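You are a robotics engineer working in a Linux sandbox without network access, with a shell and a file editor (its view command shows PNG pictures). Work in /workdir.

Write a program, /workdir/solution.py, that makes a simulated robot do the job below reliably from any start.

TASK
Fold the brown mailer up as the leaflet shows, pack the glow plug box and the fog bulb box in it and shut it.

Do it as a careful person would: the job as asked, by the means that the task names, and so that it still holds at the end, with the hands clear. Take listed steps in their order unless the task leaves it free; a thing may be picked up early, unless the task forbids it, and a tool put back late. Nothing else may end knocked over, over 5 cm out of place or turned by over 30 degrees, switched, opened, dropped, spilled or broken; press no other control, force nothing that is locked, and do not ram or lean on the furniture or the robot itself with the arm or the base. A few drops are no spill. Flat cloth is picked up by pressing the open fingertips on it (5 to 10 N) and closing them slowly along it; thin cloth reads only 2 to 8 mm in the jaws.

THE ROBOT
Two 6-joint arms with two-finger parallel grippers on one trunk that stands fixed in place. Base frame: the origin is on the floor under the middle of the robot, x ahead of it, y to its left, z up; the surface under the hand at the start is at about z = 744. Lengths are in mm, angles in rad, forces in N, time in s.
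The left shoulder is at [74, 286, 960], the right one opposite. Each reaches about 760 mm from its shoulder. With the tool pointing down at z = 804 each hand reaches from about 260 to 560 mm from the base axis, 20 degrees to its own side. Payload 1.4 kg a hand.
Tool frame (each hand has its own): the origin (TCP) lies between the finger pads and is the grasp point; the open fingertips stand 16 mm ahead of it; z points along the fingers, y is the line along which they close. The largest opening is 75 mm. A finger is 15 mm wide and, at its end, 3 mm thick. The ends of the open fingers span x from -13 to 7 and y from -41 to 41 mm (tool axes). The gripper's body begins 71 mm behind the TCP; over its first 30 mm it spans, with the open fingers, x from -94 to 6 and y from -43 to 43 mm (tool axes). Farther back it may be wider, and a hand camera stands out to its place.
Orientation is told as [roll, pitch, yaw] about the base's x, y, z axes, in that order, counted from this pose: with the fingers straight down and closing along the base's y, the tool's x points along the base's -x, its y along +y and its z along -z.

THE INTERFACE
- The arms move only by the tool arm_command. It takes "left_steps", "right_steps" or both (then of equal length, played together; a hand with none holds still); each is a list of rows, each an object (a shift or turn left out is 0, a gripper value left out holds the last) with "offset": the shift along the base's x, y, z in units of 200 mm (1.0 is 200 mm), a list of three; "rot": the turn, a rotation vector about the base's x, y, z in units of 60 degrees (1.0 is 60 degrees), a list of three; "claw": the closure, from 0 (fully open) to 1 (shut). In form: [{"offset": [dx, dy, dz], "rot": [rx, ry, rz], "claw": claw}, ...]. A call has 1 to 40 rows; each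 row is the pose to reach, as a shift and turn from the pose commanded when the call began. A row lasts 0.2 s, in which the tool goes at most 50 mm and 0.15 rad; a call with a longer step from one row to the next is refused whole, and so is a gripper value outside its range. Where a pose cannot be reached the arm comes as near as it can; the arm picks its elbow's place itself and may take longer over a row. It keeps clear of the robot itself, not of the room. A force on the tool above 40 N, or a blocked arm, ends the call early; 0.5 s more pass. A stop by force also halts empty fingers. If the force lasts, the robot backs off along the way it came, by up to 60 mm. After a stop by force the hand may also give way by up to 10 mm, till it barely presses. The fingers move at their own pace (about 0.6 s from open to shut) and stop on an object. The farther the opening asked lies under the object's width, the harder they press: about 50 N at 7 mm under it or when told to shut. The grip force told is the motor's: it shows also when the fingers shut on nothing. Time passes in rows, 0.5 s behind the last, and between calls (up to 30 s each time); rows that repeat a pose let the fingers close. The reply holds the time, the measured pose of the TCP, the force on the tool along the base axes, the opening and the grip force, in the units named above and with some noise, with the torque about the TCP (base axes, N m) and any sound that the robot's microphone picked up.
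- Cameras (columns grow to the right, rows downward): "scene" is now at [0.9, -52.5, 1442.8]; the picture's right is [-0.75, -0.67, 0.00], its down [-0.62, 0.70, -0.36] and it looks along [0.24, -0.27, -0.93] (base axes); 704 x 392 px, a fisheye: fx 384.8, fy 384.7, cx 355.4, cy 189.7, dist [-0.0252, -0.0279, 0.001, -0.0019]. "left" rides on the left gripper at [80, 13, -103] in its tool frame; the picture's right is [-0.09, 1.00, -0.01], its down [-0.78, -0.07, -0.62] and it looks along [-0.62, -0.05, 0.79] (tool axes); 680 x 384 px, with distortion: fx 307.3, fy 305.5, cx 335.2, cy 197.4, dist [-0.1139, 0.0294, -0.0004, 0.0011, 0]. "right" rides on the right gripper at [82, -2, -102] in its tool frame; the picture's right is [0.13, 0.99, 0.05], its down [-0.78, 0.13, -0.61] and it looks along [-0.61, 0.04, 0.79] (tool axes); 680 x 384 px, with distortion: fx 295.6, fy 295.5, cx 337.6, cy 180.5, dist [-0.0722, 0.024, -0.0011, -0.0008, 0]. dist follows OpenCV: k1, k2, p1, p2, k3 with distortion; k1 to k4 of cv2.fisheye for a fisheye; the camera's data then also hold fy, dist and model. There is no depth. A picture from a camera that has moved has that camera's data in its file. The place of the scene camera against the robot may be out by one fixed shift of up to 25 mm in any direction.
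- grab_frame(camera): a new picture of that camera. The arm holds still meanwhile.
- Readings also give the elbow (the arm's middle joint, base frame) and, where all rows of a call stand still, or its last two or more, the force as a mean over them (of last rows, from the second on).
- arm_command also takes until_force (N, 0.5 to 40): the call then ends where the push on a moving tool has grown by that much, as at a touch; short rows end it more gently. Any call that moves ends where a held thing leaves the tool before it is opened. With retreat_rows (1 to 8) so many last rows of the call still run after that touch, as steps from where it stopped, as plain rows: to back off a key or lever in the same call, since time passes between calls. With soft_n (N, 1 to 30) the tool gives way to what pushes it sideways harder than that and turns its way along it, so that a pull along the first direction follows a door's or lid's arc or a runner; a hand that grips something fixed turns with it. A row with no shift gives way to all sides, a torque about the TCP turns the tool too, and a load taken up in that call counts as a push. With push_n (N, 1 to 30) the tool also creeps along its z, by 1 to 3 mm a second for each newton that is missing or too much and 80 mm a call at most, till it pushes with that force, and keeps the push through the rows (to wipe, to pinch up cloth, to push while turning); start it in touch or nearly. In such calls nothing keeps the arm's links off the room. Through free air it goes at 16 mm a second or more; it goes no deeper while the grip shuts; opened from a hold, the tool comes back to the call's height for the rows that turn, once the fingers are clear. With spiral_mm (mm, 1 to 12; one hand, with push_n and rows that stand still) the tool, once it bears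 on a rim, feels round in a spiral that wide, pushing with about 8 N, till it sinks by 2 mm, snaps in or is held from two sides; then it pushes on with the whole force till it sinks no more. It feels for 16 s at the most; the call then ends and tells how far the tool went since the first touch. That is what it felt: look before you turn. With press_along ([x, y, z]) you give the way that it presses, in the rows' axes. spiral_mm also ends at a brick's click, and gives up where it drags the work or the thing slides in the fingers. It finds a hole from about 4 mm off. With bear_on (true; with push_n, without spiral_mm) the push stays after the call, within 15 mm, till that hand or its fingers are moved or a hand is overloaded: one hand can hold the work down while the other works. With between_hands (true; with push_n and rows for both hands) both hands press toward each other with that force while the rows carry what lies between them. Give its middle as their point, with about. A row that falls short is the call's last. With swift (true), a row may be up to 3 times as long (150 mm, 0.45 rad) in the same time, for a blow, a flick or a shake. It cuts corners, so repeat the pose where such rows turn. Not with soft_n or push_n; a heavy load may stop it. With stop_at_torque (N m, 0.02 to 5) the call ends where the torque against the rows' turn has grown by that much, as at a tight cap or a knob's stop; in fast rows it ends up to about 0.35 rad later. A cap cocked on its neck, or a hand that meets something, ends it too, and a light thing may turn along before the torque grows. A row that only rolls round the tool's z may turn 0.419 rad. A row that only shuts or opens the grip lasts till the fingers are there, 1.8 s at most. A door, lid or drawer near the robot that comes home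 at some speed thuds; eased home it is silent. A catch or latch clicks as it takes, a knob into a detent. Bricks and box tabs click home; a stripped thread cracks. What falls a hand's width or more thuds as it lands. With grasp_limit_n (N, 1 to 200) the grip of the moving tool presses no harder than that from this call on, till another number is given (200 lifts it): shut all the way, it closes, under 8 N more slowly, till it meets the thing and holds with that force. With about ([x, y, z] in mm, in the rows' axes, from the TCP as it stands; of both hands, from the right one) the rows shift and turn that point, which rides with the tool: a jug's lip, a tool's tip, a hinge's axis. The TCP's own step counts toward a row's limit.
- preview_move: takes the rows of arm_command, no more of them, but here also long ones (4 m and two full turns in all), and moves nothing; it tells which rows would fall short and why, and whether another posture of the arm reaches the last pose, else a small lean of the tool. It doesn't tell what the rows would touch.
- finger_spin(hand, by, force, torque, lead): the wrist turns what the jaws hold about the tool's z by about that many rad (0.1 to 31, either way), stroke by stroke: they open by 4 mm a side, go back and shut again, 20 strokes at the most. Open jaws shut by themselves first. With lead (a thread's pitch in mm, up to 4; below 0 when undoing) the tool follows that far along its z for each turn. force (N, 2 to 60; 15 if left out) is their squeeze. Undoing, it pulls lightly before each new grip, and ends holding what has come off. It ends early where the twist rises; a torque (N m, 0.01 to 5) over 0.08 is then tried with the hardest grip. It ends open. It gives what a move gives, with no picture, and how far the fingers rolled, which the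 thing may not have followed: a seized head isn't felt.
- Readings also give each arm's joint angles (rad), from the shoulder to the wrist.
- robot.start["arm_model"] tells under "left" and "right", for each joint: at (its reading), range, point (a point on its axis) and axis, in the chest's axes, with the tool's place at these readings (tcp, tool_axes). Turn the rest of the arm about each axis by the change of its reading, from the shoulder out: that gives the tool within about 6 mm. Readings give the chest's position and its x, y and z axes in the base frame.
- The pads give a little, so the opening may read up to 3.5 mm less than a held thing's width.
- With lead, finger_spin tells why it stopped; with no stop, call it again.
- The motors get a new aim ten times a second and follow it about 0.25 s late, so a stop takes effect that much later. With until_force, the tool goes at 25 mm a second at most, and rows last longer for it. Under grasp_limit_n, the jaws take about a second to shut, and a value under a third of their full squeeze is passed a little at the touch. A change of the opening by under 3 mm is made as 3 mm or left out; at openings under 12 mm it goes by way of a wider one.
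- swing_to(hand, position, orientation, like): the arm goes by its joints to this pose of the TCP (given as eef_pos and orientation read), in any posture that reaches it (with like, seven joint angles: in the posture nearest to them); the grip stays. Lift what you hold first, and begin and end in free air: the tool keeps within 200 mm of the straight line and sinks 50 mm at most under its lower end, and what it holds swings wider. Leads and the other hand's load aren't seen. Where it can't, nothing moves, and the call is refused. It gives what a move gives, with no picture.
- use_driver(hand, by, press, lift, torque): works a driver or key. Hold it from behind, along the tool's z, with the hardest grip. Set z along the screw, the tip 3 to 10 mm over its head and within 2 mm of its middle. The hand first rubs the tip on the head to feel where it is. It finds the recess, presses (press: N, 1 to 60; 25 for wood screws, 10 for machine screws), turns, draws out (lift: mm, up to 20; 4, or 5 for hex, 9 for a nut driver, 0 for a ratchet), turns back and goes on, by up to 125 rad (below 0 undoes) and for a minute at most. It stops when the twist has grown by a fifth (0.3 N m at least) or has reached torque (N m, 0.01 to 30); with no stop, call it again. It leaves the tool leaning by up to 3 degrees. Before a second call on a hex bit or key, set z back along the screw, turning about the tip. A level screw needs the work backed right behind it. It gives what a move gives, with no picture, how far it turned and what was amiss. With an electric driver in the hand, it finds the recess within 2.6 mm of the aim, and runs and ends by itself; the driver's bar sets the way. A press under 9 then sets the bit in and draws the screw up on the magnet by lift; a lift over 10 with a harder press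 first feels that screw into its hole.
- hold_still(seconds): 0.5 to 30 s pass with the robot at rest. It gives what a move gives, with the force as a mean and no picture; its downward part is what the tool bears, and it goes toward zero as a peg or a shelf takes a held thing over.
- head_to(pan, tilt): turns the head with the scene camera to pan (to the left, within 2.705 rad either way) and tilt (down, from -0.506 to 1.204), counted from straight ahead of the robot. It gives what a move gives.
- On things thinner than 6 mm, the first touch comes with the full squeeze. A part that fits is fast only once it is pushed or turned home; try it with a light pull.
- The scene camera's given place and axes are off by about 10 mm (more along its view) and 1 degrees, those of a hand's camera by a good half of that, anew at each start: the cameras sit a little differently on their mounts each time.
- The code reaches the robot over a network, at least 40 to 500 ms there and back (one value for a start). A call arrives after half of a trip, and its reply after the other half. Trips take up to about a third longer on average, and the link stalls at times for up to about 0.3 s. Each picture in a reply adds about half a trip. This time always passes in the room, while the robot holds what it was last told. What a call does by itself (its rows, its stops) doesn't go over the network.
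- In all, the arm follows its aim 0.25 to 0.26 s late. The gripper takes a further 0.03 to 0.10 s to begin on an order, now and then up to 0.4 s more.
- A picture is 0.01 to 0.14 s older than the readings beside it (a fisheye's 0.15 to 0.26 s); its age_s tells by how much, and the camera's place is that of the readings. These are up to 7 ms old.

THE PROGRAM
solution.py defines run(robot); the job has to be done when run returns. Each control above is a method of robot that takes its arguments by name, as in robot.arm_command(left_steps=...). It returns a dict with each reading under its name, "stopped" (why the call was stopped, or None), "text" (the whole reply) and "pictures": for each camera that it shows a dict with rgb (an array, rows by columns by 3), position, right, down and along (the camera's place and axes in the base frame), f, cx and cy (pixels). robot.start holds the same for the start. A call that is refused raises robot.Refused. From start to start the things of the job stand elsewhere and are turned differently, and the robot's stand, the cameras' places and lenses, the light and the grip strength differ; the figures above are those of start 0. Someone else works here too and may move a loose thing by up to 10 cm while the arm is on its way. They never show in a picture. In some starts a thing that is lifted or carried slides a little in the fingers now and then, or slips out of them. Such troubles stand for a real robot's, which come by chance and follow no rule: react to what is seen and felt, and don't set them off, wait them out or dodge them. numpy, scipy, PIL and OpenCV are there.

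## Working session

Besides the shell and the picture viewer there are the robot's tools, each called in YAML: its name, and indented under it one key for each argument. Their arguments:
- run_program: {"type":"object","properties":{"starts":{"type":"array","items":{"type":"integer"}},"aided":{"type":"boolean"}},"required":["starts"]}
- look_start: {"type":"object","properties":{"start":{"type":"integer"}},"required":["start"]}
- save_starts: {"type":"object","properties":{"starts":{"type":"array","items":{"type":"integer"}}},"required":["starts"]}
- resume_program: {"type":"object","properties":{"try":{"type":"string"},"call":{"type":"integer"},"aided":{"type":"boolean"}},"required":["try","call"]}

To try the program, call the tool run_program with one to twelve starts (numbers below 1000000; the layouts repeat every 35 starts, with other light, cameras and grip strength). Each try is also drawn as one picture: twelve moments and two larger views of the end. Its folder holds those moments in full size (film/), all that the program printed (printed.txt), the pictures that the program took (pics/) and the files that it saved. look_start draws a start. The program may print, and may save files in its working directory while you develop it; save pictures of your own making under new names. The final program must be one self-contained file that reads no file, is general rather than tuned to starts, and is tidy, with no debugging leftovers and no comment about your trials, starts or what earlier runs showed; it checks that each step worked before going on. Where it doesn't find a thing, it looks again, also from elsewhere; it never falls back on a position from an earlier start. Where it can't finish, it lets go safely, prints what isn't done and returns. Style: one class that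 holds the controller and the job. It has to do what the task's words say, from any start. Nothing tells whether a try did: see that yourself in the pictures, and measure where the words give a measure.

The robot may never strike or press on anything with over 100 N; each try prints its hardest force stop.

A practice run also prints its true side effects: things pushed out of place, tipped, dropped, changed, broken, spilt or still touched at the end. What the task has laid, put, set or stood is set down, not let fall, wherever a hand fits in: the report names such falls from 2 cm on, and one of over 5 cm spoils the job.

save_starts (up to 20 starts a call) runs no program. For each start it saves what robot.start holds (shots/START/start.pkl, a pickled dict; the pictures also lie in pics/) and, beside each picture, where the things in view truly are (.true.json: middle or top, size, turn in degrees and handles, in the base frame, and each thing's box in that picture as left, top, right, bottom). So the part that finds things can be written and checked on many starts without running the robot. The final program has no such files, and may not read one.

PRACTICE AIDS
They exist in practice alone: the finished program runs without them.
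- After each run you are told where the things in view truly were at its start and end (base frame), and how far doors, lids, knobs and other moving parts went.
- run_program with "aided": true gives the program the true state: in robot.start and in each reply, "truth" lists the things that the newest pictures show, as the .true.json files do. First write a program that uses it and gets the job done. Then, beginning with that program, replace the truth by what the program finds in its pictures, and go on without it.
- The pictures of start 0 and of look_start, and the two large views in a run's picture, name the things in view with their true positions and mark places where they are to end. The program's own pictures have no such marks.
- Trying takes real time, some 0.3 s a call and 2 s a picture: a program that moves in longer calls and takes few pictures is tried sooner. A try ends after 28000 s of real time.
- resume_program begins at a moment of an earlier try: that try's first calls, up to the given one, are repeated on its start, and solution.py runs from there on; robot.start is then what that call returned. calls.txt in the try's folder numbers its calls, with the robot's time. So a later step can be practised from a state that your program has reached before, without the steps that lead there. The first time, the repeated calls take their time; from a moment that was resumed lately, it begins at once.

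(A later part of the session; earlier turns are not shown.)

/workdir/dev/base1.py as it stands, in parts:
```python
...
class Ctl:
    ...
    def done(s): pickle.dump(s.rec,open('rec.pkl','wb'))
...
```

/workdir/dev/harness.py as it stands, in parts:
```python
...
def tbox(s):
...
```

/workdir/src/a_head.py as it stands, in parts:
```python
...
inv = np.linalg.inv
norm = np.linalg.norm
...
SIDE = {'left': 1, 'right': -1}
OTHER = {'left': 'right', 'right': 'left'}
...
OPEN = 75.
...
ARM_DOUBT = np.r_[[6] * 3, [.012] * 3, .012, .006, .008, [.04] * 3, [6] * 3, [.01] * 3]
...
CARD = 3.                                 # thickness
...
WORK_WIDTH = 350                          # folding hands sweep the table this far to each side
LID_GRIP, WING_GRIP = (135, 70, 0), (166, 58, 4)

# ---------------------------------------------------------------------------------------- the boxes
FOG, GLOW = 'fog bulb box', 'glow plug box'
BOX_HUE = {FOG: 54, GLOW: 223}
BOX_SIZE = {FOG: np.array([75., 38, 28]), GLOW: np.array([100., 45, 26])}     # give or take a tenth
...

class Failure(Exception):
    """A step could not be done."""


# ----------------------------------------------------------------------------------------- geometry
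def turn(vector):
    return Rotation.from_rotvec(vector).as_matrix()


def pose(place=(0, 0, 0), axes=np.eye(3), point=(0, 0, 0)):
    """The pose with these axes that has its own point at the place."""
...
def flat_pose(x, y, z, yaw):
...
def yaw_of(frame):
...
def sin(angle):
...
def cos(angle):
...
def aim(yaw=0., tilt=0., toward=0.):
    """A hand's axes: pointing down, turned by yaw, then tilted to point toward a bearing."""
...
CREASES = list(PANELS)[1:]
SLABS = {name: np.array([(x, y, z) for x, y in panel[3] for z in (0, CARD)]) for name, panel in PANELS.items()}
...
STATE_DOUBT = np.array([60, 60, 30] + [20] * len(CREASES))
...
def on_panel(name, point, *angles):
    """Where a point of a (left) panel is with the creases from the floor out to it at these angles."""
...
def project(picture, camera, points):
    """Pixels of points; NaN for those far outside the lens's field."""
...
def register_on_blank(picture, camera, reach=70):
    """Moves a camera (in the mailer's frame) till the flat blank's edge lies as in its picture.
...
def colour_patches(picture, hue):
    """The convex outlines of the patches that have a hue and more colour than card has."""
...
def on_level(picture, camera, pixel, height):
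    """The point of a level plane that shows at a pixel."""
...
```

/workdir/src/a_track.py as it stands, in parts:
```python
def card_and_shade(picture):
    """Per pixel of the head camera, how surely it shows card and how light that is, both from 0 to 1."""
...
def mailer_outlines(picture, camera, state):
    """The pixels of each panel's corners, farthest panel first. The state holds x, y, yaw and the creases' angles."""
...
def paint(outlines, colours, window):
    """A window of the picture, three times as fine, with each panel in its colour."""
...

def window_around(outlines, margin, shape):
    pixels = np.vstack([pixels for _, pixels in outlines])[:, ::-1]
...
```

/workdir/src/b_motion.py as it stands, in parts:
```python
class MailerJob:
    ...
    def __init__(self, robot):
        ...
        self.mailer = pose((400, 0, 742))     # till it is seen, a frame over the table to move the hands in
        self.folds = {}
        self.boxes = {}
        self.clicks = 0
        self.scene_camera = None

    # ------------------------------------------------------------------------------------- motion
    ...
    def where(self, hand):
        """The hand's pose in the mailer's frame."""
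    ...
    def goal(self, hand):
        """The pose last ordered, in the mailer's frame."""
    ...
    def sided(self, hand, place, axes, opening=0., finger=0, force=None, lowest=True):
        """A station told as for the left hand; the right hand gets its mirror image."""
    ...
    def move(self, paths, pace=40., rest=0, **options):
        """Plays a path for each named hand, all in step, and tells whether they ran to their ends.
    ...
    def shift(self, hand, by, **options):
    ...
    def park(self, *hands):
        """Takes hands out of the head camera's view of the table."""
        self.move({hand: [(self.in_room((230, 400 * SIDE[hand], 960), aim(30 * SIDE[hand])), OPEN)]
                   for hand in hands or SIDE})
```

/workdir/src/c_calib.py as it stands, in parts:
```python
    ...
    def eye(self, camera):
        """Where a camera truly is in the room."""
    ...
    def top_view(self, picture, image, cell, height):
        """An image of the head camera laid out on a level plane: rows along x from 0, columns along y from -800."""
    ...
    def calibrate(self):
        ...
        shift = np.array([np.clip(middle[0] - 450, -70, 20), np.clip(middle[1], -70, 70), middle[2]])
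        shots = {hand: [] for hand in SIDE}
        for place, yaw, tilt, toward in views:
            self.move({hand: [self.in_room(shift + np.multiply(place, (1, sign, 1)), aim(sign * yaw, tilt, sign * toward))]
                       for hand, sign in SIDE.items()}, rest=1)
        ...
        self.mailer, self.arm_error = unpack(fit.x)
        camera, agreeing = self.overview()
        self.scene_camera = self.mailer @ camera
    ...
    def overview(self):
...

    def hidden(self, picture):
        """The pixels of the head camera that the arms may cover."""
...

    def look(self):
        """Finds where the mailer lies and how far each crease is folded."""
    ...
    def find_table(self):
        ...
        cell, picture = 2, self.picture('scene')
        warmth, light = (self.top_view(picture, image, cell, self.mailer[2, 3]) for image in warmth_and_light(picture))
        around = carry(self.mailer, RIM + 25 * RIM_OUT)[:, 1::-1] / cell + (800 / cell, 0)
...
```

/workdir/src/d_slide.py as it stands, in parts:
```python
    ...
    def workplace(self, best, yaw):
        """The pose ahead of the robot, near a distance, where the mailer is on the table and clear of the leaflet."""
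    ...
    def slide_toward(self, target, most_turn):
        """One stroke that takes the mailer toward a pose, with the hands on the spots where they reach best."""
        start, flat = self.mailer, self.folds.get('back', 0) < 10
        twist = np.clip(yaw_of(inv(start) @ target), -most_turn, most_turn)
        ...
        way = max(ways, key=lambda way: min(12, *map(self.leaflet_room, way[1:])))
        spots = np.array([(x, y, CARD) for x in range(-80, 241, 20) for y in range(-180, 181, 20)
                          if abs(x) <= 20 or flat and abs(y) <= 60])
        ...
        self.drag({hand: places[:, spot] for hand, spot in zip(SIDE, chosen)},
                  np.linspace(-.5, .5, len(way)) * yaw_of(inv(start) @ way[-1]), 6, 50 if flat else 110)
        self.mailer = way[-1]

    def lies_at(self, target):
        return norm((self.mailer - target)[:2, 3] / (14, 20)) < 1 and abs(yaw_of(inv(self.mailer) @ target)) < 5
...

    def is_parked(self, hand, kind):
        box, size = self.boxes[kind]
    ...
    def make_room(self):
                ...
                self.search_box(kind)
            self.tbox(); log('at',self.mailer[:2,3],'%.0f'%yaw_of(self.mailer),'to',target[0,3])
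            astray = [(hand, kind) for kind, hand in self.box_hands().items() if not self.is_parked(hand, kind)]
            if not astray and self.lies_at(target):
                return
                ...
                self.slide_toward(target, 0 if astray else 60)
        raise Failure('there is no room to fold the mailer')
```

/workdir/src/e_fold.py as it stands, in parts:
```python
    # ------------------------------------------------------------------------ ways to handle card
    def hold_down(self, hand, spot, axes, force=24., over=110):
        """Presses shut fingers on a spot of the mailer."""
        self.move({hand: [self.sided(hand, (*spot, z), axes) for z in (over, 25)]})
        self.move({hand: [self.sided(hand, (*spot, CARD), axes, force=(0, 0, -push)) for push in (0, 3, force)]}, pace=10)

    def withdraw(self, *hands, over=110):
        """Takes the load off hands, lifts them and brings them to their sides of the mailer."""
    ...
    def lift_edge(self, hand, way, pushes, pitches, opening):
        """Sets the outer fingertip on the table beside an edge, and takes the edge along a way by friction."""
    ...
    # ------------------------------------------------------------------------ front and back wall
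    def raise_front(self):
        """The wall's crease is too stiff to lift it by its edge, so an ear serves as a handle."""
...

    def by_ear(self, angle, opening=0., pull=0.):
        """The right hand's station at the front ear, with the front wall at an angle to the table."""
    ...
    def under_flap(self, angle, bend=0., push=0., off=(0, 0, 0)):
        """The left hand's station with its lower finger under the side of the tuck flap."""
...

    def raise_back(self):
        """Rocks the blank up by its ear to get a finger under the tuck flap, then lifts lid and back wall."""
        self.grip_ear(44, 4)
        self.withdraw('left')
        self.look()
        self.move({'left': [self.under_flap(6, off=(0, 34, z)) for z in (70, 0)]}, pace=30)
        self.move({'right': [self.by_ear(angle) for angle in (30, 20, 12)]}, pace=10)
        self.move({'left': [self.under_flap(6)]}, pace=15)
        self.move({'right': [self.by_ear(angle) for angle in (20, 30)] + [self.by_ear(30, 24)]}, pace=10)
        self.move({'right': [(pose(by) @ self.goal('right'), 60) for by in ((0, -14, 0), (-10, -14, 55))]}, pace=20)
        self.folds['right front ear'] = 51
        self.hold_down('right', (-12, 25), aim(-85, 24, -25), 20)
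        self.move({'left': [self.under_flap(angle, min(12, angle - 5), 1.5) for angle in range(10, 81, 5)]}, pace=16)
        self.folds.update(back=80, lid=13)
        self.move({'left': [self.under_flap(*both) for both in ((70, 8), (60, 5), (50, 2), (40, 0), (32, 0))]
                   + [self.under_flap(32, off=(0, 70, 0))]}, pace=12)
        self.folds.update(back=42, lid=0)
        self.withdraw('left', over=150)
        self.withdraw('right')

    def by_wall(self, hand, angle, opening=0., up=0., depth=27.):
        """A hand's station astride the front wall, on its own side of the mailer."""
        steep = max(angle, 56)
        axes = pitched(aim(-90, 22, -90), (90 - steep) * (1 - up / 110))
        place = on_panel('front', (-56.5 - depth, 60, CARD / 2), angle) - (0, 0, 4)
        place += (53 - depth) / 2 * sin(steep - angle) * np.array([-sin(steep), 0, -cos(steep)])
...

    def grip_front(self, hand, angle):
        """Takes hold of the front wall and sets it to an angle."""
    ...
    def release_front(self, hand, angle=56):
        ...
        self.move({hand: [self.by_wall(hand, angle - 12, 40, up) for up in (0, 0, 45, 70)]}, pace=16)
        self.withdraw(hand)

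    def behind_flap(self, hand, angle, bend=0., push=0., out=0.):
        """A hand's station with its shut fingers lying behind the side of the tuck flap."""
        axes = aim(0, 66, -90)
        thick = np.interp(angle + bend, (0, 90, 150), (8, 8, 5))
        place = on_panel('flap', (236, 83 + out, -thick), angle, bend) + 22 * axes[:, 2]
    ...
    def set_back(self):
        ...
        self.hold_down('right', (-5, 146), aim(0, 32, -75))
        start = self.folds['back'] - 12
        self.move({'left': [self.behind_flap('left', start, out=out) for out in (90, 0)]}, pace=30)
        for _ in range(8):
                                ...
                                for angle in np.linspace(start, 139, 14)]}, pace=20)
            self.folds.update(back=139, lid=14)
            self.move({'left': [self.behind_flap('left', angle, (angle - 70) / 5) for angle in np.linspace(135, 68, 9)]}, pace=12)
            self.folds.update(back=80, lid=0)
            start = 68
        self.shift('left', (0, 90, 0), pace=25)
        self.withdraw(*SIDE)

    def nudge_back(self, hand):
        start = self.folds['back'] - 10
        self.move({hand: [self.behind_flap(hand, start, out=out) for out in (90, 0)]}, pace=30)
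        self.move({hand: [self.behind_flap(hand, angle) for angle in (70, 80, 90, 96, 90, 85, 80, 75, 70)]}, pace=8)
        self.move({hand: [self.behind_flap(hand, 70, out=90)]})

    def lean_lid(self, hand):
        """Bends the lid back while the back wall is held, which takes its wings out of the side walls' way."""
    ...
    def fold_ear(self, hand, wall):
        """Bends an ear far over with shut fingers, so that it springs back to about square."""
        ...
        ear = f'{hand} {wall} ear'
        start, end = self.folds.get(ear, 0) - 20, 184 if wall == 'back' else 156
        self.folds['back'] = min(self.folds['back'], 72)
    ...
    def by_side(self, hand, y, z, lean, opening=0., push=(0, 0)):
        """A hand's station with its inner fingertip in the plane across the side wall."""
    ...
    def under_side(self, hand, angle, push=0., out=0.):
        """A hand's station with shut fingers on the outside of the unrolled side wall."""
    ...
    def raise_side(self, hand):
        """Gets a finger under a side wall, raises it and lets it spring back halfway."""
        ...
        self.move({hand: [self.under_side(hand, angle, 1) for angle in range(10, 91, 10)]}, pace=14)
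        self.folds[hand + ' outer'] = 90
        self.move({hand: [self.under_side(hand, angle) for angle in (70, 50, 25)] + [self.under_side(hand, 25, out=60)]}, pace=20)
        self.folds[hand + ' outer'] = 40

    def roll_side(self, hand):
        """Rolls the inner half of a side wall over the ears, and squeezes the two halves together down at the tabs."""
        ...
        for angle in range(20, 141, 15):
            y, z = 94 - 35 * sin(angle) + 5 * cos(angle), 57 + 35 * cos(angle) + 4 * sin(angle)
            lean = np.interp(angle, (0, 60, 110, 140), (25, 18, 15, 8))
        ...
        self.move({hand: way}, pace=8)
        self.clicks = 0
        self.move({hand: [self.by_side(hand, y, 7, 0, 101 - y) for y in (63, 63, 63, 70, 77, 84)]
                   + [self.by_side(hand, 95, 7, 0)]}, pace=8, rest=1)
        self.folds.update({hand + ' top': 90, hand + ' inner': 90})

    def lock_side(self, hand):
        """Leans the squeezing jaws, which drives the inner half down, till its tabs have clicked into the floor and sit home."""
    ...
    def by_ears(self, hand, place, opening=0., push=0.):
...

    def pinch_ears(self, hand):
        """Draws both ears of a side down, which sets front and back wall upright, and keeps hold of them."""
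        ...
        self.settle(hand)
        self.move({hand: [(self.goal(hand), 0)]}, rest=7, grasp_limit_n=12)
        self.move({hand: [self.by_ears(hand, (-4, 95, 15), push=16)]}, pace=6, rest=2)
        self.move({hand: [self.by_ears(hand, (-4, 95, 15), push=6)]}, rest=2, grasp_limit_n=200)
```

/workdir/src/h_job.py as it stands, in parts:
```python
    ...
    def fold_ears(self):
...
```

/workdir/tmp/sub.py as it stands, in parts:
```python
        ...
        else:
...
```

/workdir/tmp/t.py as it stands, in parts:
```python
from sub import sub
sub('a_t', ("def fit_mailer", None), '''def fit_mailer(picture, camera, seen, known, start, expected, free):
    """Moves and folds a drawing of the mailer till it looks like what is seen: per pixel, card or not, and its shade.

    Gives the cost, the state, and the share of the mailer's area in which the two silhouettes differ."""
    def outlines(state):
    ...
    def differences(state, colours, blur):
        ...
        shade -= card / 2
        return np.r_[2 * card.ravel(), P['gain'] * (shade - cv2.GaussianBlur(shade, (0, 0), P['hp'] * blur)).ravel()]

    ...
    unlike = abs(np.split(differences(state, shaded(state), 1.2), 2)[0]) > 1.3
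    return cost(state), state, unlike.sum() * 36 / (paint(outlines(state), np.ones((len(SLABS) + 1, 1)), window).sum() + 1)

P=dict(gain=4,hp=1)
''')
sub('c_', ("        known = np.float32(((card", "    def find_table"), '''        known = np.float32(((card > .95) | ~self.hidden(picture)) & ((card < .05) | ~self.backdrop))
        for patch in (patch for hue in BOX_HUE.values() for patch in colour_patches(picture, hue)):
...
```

```bash
cd /workdir && for r in 57 36 46 62 67; do echo $r; grep -A9 '# roll_sides' runs/078_start$r/log.txt | sed -E 's/ (l|r)(ow|iw|wt|lw)=[-0-9]+//g' | cut -c1-140 | tail -7; done
```

```text
57
194 r(125 -153 163) e(0.3 -2.5 0.5) F(-4 0 2) w0 M(-5 -2 2|-0/1) B=79 F=86 lbe=91 lfe=91 rfe=91
196 r(5 -95 56) e(-3.7 0.8 1.0) F(-1 -0 1) w28 M(-4 -2 2|-0/1) F=86 lbe=91 lfe=91 rbe=91 rfe=91
197 r(5 -95 19) e(-1.7 -0.3 0.9) F(-2 0 0) w28 M(-4 -2 2|-0/1) F=86 lbe=91 lfe=91 rbe=91 rfe=91
198 r(7 -95 18) e(-2.2 -0.5 0.4) F(-2 -1 1) w28 M(-4 -2 2|-0/1) F=86 lbe=91 lfe=91 rbe=91 rfe=91
199 r(7 -95 18) e(-1.6 0.6 0.1) F(0 1 2) w3 M(-4 -2 2|-0/1) B=79 F=86 lbe=91 lfe=91 rbe=92 rfe=92
200 r(-34 -108 -18) e(34.6 11.3 22.0) F(-4 -1 24) w3 M(-6 0 1|1/0) B=83 F=88 lbe=91 lfe=91 rbe=89 rfe=89
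201 r(-10 -100 -4) e(13.8 4.4 10.6) F(-2 -2 12) w2 M(-6 0 1|1/0) B=83 F=88 lbe=91 lfe=91 rbe=89 rfe=89
36
202 r(125 -153 162) e(-4.1 -2.3 -8.2) F(2 -1 -0) w0 M(-14 -0 4|-0/0) B=79 F=86 lbe=90 lfe=92 L=5 rbe=90
204 r(5 -95 56) e(-7.3 -1.0 -1.6) F(1 -1 -0) w28 M(-14 0 4|0/0) F=86 lbe=90 lfe=92 rbe=90 rfe=92
205 r(5 -95 19) e(-3.9 1.1 -0.3) F(1 0 2) w28 M(-14 0 4|0/0) F=86 lbe=90 lfe=92 rbe=90 rfe=92
206 r(9 -96 19) e(-3.6 0.0 -2.1) F(-2 -1 2) w28 M(-14 0 4|0/0) F=86 lbe=90 lfe=92 rbe=90 rfe=92
207 r(9 -96 19) e(-3.1 0.3 -1.7) F(0 -1 2) w3 M(-14 0 4|0/0) F=86 lbe=90 lfe=92 rbe=88 rfe=88
208 r(-33 -109 -17) e(31.6 10.9 17.6) F(-5 -1 27) w3 M(-14 0 4|0/0) F=86 lbe=90 lfe=92 rbe=91 rfe=91
209 r(-10 -100 -3) e(13.1 5.1 10.0) F(-7 -2 21) w2 M(-14 0 4|0/0) F=86 lbe=90 lfe=92 rbe=91 rfe=91
46
189 r(125 -153 161) e(-0.9 -2.0 0.2) F(-2 1 1) w0 M(9 5 1|1/2) B=79 F=85 rfe=91
191 r(5 -95 56) e(-1.3 0.4 0.1) F(-1 -0 1) w28 M(9 6 1|1/2) B=79 F=85 rfe=91
192 r(5 -95 19) e(0.3 0.2 0.1) F(-0 1 1) w28 M(9 6 1|1/2) B=79 F=85 rfe=91
193 r(5 -95 19) e(0.5 0.3 -0.1) F(-2 -2 2) w3 M(9 6 1|1/2) B=79 F=85 rfe=92
194 r(-32 -110 -17) e(30.1 13.8 20.7) F(-6 -2 26) w3 M(9 6 1|1/1) B=89 F=87 rfe=91
195 r(-9 -100 -3) e(11.0 4.9 9.8) F(-5 -2 16) w2 M(9 6 1|1/1) B=89 F=87 rfe=92
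196 l(-59 61 97) e(0.7 1.5 -2.7) F(-0 1 -1) w36 M(9 6 0|1/0) B=89 F=87 rfe=91
62
218 r(125 -153 162) e(-2.1 -0.4 -3.8) F(5 -1 -1) w0 M(12 1 0|-0/0) B=79 F=86 lbe=90 rbe=91
220 r(5 -95 56) e(-2.4 0.2 1.5) F(-0 -1 2) w28 M(13 2 0|-0/0) B=79 F=86 lbe=90 rbe=91 rfe=91
221 r(5 -95 19) e(-1.7 0.0 0.6) F(-1 -2 1) w28 M(13 2 0|-0/0) B=79 F=86 lbe=90 rbe=91 rfe=91
222 r(7 -95 18) e(-2.3 0.2 0.7) F(-1 -1 2) w28 M(13 2 0|-0/0) B=79 F=86 lbe=90 rbe=91 rfe=91
223 r(7 -95 18) e(-0.8 1.1 1.4) F(0 -0 1) w3 M(13 2 0|-0/0) B=79 F=86 lbe=90 rbe=93 rfe=93
224 r(-34 -108 -18) e(32.0 13.7 21.6) F(-4 -2 26) w3 M(13 3 0|-0/0) B=90 F=87 lbe=90 rbe=91 rfe=91
225 r(-10 -100 -4) e(11.8 5.3 11.0) F(-5 -1 15) w2 M(13 3 0|-0/0) B=90 F=87 lbe=90 rbe=91 rfe=91
67
189 r(125 -153 162) e(-1.6 -1.4 -4.5) F(3 -2 -1) w0 M(0 0 1|-1/1) B=79 F=86 lbe=90 rbe=91
191 r(5 -95 56) e(-4.6 1.1 0.7) F(0 -0 2) w28 M(0 1 1|-1/1) B=79 F=86 lbe=90 rbe=91
192 r(5 -95 19) e(-2.6 0.7 1.2) F(-1 -0 2) w28 M(0 1 1|-1/1) B=79 F=86 lbe=90 rbe=91
193 r(8 -96 18) e(-3.7 0.6 0.5) F(-2 -1 1) w28 M(0 1 1|-1/1) B=79 F=86 lbe=90 rbe=91
194 r(8 -96 18) e(-2.6 0.9 0.9) F(-0 -0 1) w3 M(0 1 1|-1/1) B=79 F=86 lbe=90 rbe=94
195 r(-32 -109 -17) e(32.6 12.9 21.7) F(-3 -2 22) w3 M(-2 2 1|0/0) B=88 F=89 lbe=90 rbe=92
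196 r(-9 -100 -4) e(11.8 5.7 10.2) F(-5 -2 13) w2 M(-2 2 1|0/0) B=88 F=89 lbe=90 rbe=92
```

```bash
cd /workdir && cp -r src tmp/src_079 && cd tmp && cat > ed.py <<'E'
from sub import sub
sub('a_h',
'''class Failure(Exception):
    """A step could not be done."""
''','''class Failure(Exception):
    """A step could not be done."""


def require(condition, trouble):
    if not condition:
        raise Failure(trouble)
''',
'''LID_GRIP, WING_GRIP = (135, 70, 0), (166, 58, 4)
''','''LID_GRIP, WING_GRIP = (135, 70, 0), (166, 58, 4)
HANDLE = 'right front ear'                # the ear by which the front wall is raised
UPRIGHT = 87                              # the front wall's angle while a hand holds it
ROLLED = {'outer': 90, 'top': 84, 'inner': 96, 'front ear': 90, 'back ear': 90}     # a finished side's creases
''')
sub('a_t',
"P['gain'] * (shade - cv2.GaussianBlur(shade, (0, 0), P['hp'] * blur))","4 * (shade - cv2.GaussianBlur(shade, (0, 0), blur))",
'\nP=dict(gain=4,hp=1)\n','\n\n',
'''def window_around(''','''def silhouette(outlines, window):
    return paint(outlines, np.ones((len(SLABS) + 1, 1)), window)[1::3, 1::3, 0]


def window_around(''',
'''def fit_mailer(''','''def search_mailer(picture, camera, evidence, state):
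    """The state shifted and turned so that its silhouette covers the most evidence of card."""
    def placed(state):
        outlines = mailer_outlines(picture, camera, state)
        tight, wide = (window_around(outlines, margin, evidence.shape) for margin in (0, 70))
        scores = cv2.matchTemplate(evidence[wide], np.float32(silhouette(outlines, tight)), cv2.TM_CCORR)
        _, score, _, corner = cv2.minMaxLoc(scores)
        pixel = project(picture, camera, (*state[:2], 30)) + corner + [wide[axis].start - tight[axis].start for axis in (1, 0)]
        return score, np.r_[on_level(picture, camera, pixel, 30)[:2], state[2:]]

    for turns in (range(-60, 61, 6), range(-9, 10, 3)):
        state = max((placed(state + angle * np.eye(len(state))[2]) for angle in turns), key=lambda found: found[0])[1]
    return state


def fit_mailer(''',
"Gives the cost, the state, and the share of the mailer's area in which the two silhouettes differ.","Gives the share of the mailer's area in which the two silhouettes still differ, and the state.",
"return cost(state), state, unlike.sum() * 36 / (paint(outlines(state), np.ones((len(SLABS) + 1, 1)), window).sum() + 1)",
"return 4 * unlike.sum() / (silhouette(outlines(state), window).sum() + 1), state")
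sub('b_',
'''        self.folds = {}
        self.boxes = {}
        self.clicks = 0
        self.scene_camera = None
''','''        self.folds = {}                       # the angles of the creases that have been bent
        self.locked = {}                      # those of them that the side walls hold fast
        self.boxes = {}                       # pose and size of each
        self.packers = {}                     # the hand that looks after each box
        self.clicks = 0
        self.grip_pitch = 0.
        self.scene_camera = self.backdrop = self.edge = self.leaflet = None
''',
'''                   for hand in hands or SIDE})
''','''                   for hand in hands or SIDE})

    def let_go(self):
        """Opens the hands and draws them back out of the work."""
        for hand in SIDE:
            tip, opening = self.where(hand), np.clip(self.reading[hand + '_gripper_width'] + 10, 34, OPEN)
            if norm(tip[:3, 3] * (1, .5, 1)) < 290:
                self.move({hand: [(tip, opening)] * 3 + [tip @ pose((0, 0, -90))]}, pace=20, grasp_limit_n=200)
            self.park(hand)

''')
sub('c_',
'''        shots = {hand: [] for hand in SIDE}
''','''        shots = {hand: [] for hand in SIDE}
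        self.arm_error = {hand: 0 * ARM_DOUBT for hand in SIDE}
''',
('        camera, agreeing = self.overview()','    def hidden'),
'''        return np.percentile(abs(fit.fun), 90) < 3

    def survey(self):
        """Works out where the head camera truly is, and what else in its view has the colour of card."""
        self.park()
        picture = self.picture('scene')
        camera, agreeing = register_on_blank(picture, inv(self.mailer) @ self.scene_camera, 25)
        moved = norm((self.mailer @ camera - self.scene_camera)[:3, 3])
        self.scene_camera = self.mailer @ camera
        card = card_and_shade(picture)[0]
        blank = silhouette(mailer_outlines(picture, camera, 0 * STATE_DOUBT), tuple(map(slice, (0, 0), card.shape)))
        self.backdrop = cv2.dilate(np.uint8((card > .3) & (cv2.dilate(blank, np.ones((13, 13))) == 0)), np.ones((5, 5))) > 0
        self.find_table(picture)
        return agreeing > 200 and moved < 80

''',
('    def look(self):','        warmth, light = (self.top_view(picture, image, cell, self.mailer[2, 3])'),
'''    def look(self, **held):
        """Finds where the mailer lies and how far each crease is folded, but for those held at known angles."""
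        picture, level, fixed = self.picture('scene'), self.mailer[2, 3], {**held, **self.locked}
        camera = pose((0, 0, -level)) @ self.scene_camera
        card, shade = card_and_shade(picture)
        known = np.float32(((card > .95) | ~self.hidden(picture)) & ((card < .05) | ~self.backdrop))
        for patch in (patch for hue in BOX_HUE.values() for patch in colour_patches(picture, hue)):
            for thickness in (-1, 4):
                cv2.drawContours(known, [np.int32(patch + .5)], 0, 0, thickness)
        self.folds.update(fixed)
        expected = np.array([*self.mailer[:2, 3], yaw_of(self.mailer), *map(self.angle, CREASES)])

        def fit(start, creases):
            free = np.array([True] * 3 + [name in creases and name not in fixed for name in CREASES])
            return fit_mailer(picture, camera, cv2.merge([card, card * shade]), known, start, expected, free)

        unlike, state = fit(expected, self.folds)
        for creases, good in ((self.folds, .03), (CREASES, .08)):
            if unlike > good:
                other = fit(search_mailer(picture, camera, (2 * card - 1) * known, expected), creases)
                unlike, state = other if other[0] < .7 * unlike else (unlike, state)
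        self.unlike = unlike  # DEV
        require(unlike < .15, 'the mailer is not seen as it should be')
        self.mailer = flat_pose(*state[:2], level, state[2])
        self.folds = {name: angle for name, angle in zip(CREASES, state[3:]) if name in self.folds or abs(angle) > 12}

    def look_again(self, **held):
        """A look in the midst of a step, which can't go on if the mailer has left its place."""
        before = self.mailer
        self.look(**held)
        require(self.lies_at(before, 1.8), 'the mailer has moved')

    def angle(self, *creases):
        """The least angle of these creases."""
        return min(self.folds.get(name, 0) for name in creases)

    def find_table(self, picture):
        """Notes what bounds the free part of the table: its near edge, and the foot of the bright leaflet."""
        cell = 2
''')
sub('d_',
"self.mailer, self.folds.get('back', 0) < 10","self.mailer, self.angle('back') < 10",
"range(-80, 241, 20)","range(-20 if self.folds else -80, 241, 20)",
"6, 50 if flat else 110)","6, 110 if self.folds else 50)",
('    def lies_at','    def is_parked'),
'''    def lies_at(self, target, slack=1.):
        return norm((self.mailer - target)[:2, 3] / (14, 20)) < slack and abs(yaw_of(inv(self.mailer) @ target)) < 5 * slack

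''',
("            self.tbox()","            if not astray"),
'''            self.packers = dict(zip(sorted(self.boxes, key=lambda kind: -self.boxes[kind][0][1, 3]), SIDE))
            astray = [(hand, kind) for kind, hand in self.packers.items() if not self.is_parked(hand, kind)]
''',
'''        raise Failure('there is no room to fold the mailer')
''','''        raise Failure('there is no room to fold the mailer')

    def arrange(self):
        """Looks at the mailer and brings it to where it is best worked on, by the means that its state allows."""
        for _ in range(8):
            self.look()
            target = self.workplace(365, 32) if self.angle('back') < 22 else self.workplace(425, 0)
            tray = self.angle('back') > 70 or 'left back ear' in self.folds
            if self.lies_at(target, 2 if tray else 1.2) or self.angle('lid') > 20:
                return
            if tray:
                hand = 'left' if self.mailer[1, 3] > 0 else 'right'
                self.grip_front(hand)
                self.release_front(hand, bool(self.locked))
            else:
                self.slide_toward(target, 60)
                self.withdraw(*SIDE)
        raise Failure('the mailer does not stay in its place')

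''')
sub('e_',
('    def hold_down','        """Presses shut fingers on a spot'),
'''    def require_card(self, hand, part, layers=1):
        require(self.reading[hand + '_gripper_width'] > (layers - .6) * CARD, f'the {hand} hand has missed the {part}')

    def hold_down(self, hand, spot, axes, force=24., over=110):
''',
'''for push in (0, 3, force)]}, pace=10)
''','''for push in (0, 3, force)]}, pace=10)
''',
('    def raise_front','    def by_ear('),
'''    def reach_for_ear(self, pitch):
        """Holds the blank down with the left hand, and gets the right hand's jaws round the front ear."""
        self.hold_down('left', (-22, 60), aim(-105, 20, -110))
        self.look_again()
        front = self.angle('front')
        if self.angle(HANDLE) < 38 and front < 12:
            self.raise_ear()
        else:
            self.grip_pitch = front + pitch
            tip = self.by_ear(front, 60)[0]
            self.move({'right': [(pose(by) @ tip, 60) for by in ((-10, -60, 90), (-10, -20, 55), (0, -20, 0))]}, pace=25)
            self.move({'right': [self.by_ear(front, 24)]}, pace=6)

    def raise_ear(self):
        def under(angle, depth, push):
            place = on_panel('front ear', (-84, 148.2, 0), 0, angle) - (0, 0, depth)
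            return self.sided('right', place, aim(0, 15, -90), min(60, 105 - angle), 1, (0, -push * cos(angle), 0))

        angles = np.arange(0, 61, 10)
        way = [on_panel('front ear', (-80, 148.2, 0), 0, angle) for angle in angles]
        self.lift_edge('right', way, -4.5 * np.c_[0 * angles, cos(angles), sin(angles)], 0 * angles, 60)
        self.move({'right': [self.sided('right', place, aim(0, 10, -90), 60, 1) for place in ((-80, 135, 52), (-84, 156, 30), (-84, 156, 6))]
                   + [under(angle, max(15, angle - 58), 2) for angle in (22, 35, 50, 65, 80)]}, pace=10)
        self.folds[HANDLE] = 45

    def grip_ear(self, angle, pitch):
        self.move({'right': [(self.goal('right'), 24)]})
        self.grip_pitch = angle + pitch
        self.move({'right': [self.by_ear(angle, 24)] * 2 + [self.by_ear(angle)]}, pace=15, rest=1)
        self.require_card('right', HANDLE)

    def release_ear(self, angle):
        self.move({'right': [self.by_ear(angle), self.by_ear(angle, 24)]}, pace=10)
        self.move({'right': [(pose(by) @ self.goal('right'), 60) for by in ((0, -14, 0), (-10, -14, 55))]}, pace=20)
        self.folds[HANDLE] = 51

    def raise_front(self):
        """The wall's crease is too stiff to lift it by its edge, so an ear serves as a handle."""
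        self.reach_for_ear(37)
        for start, end, rest in ((0, 50, 22), (21, 71, 36), (35, 85, 45))[np.digitize(self.angle('front'), (12, 28)):]:
            self.grip_ear(start, 37)
            self.move({'right': [self.by_ear(angle, pull=2) for angle in np.linspace(start, end, 9)]}, pace=10)
            self.move({'right': [self.by_ear(angle) for angle in np.linspace(end, rest, 5)]}, pace=10)
            self.folds['front'] = rest - 5
        self.release_ear(42)
        self.withdraw(*SIDE)
        self.look()
        require(self.angle('front') > 27, 'the front wall does not stay up')

''',
('    def raise_back','    def by_wall'),
'''    def raise_back(self):
        """Rocks the blank up by its ear to get a finger under the tuck flap, then lifts lid and back wall."""
        start, lying = max(self.angle('back') - 4, 6), self.angle('back') < 8
        if lying:
            self.reach_for_ear(4)
            self.grip_ear(self.angle('front') + 3, 4)
            self.withdraw('left')
            self.look_again()
        self.move({'left': [self.under_flap(start, off=(0, 34, z)) for z in (70, 0)]}, pace=30)
        if lying:
            self.move({'right': [self.by_ear(self.grip_pitch - drop) for drop in (18, 28, 36)]}, pace=10)
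        self.move({'left': [self.under_flap(start)]}, pace=15)
        if lying:
            self.release_ear(self.grip_pitch - 18)
        self.hold_down('right', (-12, 25), aim(-85, 24, -25), 20)
        self.move({'left': [self.under_flap(angle, min(12, angle - 5), 1.5) for angle in np.linspace(start + 4, 80, 15)]}, pace=16)
        self.move({'left': [self.under_flap(*both) for both in ((70, 8), (60, 5), (50, 2), (40, 0), (32, 0))]
                   + [self.under_flap(32, off=(0, 70, 0))]}, pace=12)
        self.folds['back'] = 35
        self.withdraw('left', over=150)
        self.withdraw('right')
        self.look()
        require(self.angle('back') > 24, 'the back wall does not stay up')

''',
('    def grip_front','    def behind_flap'),
'''    def grip_front(self, hand):
        """Takes hold of the front wall, sets it upright and draws the mailer square with it."""
        now = self.angle('front')
        wide = np.interp(now, (60, 85), (46, 32))
        self.move({hand: [self.by_wall(hand, now, wide, up) for up in (110, 45)]})
        self.move({hand: [self.by_wall(hand, now, opening) for opening in (wide, 30, 17, 17)]
                   + [self.by_wall(hand, max(now, 56))]}, pace=14, rest=1)
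        self.require_card(hand, 'front wall')
        self.turn_front(hand, max(now, 56), UPRIGHT + 1)
        self.mailer = self.workplace(425, 0)
        self.move({hand: [self.by_wall(hand, UPRIGHT + 1)]}, pace=12)
        self.look_again(front=UPRIGHT)

    def turn_front(self, hand, start, end):
        self.move({hand: [self.by_wall(hand, angle) for angle in np.linspace(start, end, 4)]}, pace=10)
        self.folds['front'] = end

    def release_front(self, hand, stays_up):
        """Lets go of the front wall; one that nothing else holds up is eased back first."""
        if not stays_up:
            self.turn_front(hand, UPRIGHT, 56)
            self.folds['front'] = 45
        self.move({hand: [self.by_wall(hand, self.angle('front'), 32 if stays_up else 40, up) for up in (0, 0, 45, 70)]}, pace=16)
        self.withdraw(hand)

''',
'''        start = self.folds['back'] - 12
''','''        self.look_again()
        start = self.angle('back') - 12
''',
'''            self.folds.update(back=139, lid=14)
''','',
'''            self.folds.update(back=80, lid=0)
            start = 68
        self.shift('left', (0, 90, 0), pace=25)
        self.withdraw(*SIDE)
''','''            start = 68
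        self.folds['back'] = 82
        self.shift('left', (0, 90, 0), pace=25)
        self.withdraw(*SIDE)
        self.look()
        require(self.angle('back') > 75, 'the back wall does not stay upright')
''',
"start, end = self.folds.get(ear, 0) - 20","start, end = self.angle(ear) - 20",
'''        self.folds[hand + ' outer'] = 90
        self.move({hand: [self.under_side(hand, angle) for angle in (70''','''        self.move({hand: [self.under_side(hand, angle) for angle in (70''',
('    def roll_side','            y, z = 94 - 35'),
'''    def fold_ears(self, hand):
        """Folds in both ears of a side, and raises the side wall beside them halfway."""
        self.grip_front(OTHER[hand])
        for wall in ('back', 'front'):
            if self.angle(f'{hand} {wall} ear') < 84:
                self.fold_ear(hand, wall)
        self.withdraw(hand)
        self.look_again(front=UPRIGHT)
        require(self.angle(hand + ' back ear', hand + ' front ear') > 80, f'the {hand} ears do not stay in')
        if self.angle(hand + ' outer') < 30:
            self.raise_side(hand)
            self.withdraw(hand)
        self.release_front(OTHER[hand], False)
        self.look()
        require(self.angle(hand + ' outer') > 27, f'the {hand} wall does not stay up')

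    def stand_side(self, hand):
        """Sets the outer half of a side wall upright, and tells how far the inner half is bent over already."""
        bent = self.angle(hand + ' top') + self.angle(hand + ' inner')
        if bent < 50:
            self.move({hand: [self.under_side(hand, angle, out=out) for angle, out in ((35, 70), (22, 60), (22, 0))]})
            self.move({hand: [self.under_side(hand, angle, 1) for angle in range(30, 91, 10)]}, pace=14)
            return 20

        def astride(angle, out=0., opening=47.):
            _, y, z = on_panel('outer', (0, 166 + out, 39), angle)
            return self.by_side(hand, y, z, min(120 - angle, 64), opening)

        start = min(self.angle(hand + ' outer'), 90)
        self.move({hand: [astride(start, out, 62) for out in (70, 30, 0)]}, pace=25)
        self.move({hand: [astride(angle) for angle in np.linspace(start, 90, 6)]}, pace=10)
        return 95

    def roll_side(self, hand):
        """Rolls the inner half of a side wall over the ears, and squeezes the two halves together down at the tabs."""
        way = []
        for angle in range(self.stand_side(hand), 141, 15):
''',
'''        self.clicks = 0
        self.move({hand: [self.by_side(hand, y, 7, 0, 101 - y)''','''        self.clicks *= self.angle(hand + ' top') + self.angle(hand + ' inner') > 150
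        self.move({hand: [self.by_side(hand, y, 7, 0, 101 - y)''',
"self.folds.update({hand + ' top': 90, hand + ' inner': 90})","self.folds.update({hand + ' outer': 55, hand + ' top': 40, hand + ' inner': 65})     # unless the tabs take",
'''        self.withdraw(hand)
        return self.clicks > 1
''','''        self.withdraw(hand)
        require(self.clicks > 1, f'the tabs of the {hand} wall do not click home')
        locked = {f'{hand} {name}': angle for name, angle in ROLLED.items()}
        self.look(**locked)
        self.locked.update(locked, **{'front': 89, 'back': 91} if self.locked else {})
''',
('    def pinch_ears','\n\n') if 0 else '''    def pinch_ears(self, hand):''','''    def pinch_ears(self, hand, grip):''',
'''        self.move({hand: [(self.goal(hand), 0)]}, rest=7, grasp_limit_n=12)
''','''        self.move({hand: [(self.goal(hand), 0)]}, rest=7, grasp_limit_n=grip)
        self.require_card(hand, 'ears')
''',
'''push=6)]}, rest=2, grasp_limit_n=200)
''','''push=6)]}, rest=2, grasp_limit_n=200)

    def release_ears(self, hand):
        self.move({hand: [self.by_ears(hand, (-3, 95, z), 28) for z in (21, 21, 21, 65, 105)]
                   + [self.by_side(hand, 200, 130, 25, 28)]}, pace=25)

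    def roll_left_side(self):
        """The first side wall only goes over its ears while the other hand keeps front and back wall upright."""
        self.grip_front('left')
        for grip in (12, 20, 30):
            if grip > 12:
                self.release_ears('right')
                self.withdraw('right')
            self.nudge_back('right')
            self.look_again(front=UPRIGHT)
            self.pinch_ears('right', grip)
            self.look_again(front=UPRIGHT)
            if self.angle('back') > 86:
                break
        self.release_front('left', True)
        self.lean_lid('left')
        self.look_again(front=UPRIGHT)
        self.roll_side('left')
        self.release_ears('right')
        self.lock_side('left')

    def roll_right_side(self):
        self.grip_front('left')
        self.roll_side('right')
        self.release_front('left', True)
        self.lock_side('right')
''',
"start = self.folds['back'] - 10","start = min(self.angle('back') - 10, 70)",
'''        self.move({hand: [self.behind_flap(hand, 70, out=90)]})
''','''        self.move({hand: [self.behind_flap(hand, 70, out=90)]})
        self.folds['back'] = 82
''')
E
python3 ed.py; cd ..; grep -n "def pinch_ears" -A14 src/e_fold.py | head -5; cat tmp/bx.py | head -40
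```

```text
299:    def pinch_ears(self, hand, grip):
300-        """Draws both ears of a side down, which sets front and back wall upright, and keeps hold of them."""
301-        self.move({hand: [self.by_side(hand, 200, 130, 25)] + [self.by_ears(hand, (-3, 95, z), 28) for z in (105, 65)]})
302-        self.move({hand: [self.by_ears(hand, (-3, 95, 28), 28)]}, pace=14, rest=1)
303-        self.settle(hand)
import json,glob,cv2,numpy as np,pickle
rows=[];tiles=[]
for n in range(35):
    st=pickle.load(open(f'/workdir/shots/{n}/start.pkl','rb'))
    for c,p in st['pictures'].items():
        f=glob.glob(f'/workdir/shots/{n}/pics/*{c}.true.json')[0]; t=json.load(open(f)); t=t if isinstance(t,list) else t.get('things',t)
        hsv=cv2.cvtColor(p['rgb'],cv2.COLOR_RGB2HSV_FULL).astype(float); hsv[...,0]*=360/256
        for x in t:
            if 'box' in x and (x['name'].endswith('box') or x['name']=='brown mailer'):
                l,tp,r,b=np.maximum(x['box'],0); q=hsv[tp:b,l:r].reshape(-1,3)
                if len(q)<100: continue
                q=q[q[:,2]>50]; q=q[q[:,1]>=np.percentile(q[:,1],80)] if len(q) else q
                if len(q)<10: continue
                rows.append((x['name'][:3],c[0]=='s',*np.median(q,0)))
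                if x['name'].endswith('box') and len(tiles)<60:
                    s=max(r-l,b-tp)+16; tiles.append(cv2.resize(cv2.getRectSubPix(p['rgb'],(int(s),int(s)),(float(l+r)/2,float(tp+b)/2)),(110,110)))
for k in ('fog','glo','bro'):
    for sc in (0,1):
        a=np.array([r[2:] for r in rows if r[0]==k and r[1]==sc]); print(k,sc,len(a),np.percentile(a,[0,10,50,90,100],axis=0).T.astype(int).tolist())
cv2.imwrite('/workdir/tmp/a.png',np.vstack([np.hstack(tiles[i:i+12]) for i in range(0,60,12)])[...,::-1])
```

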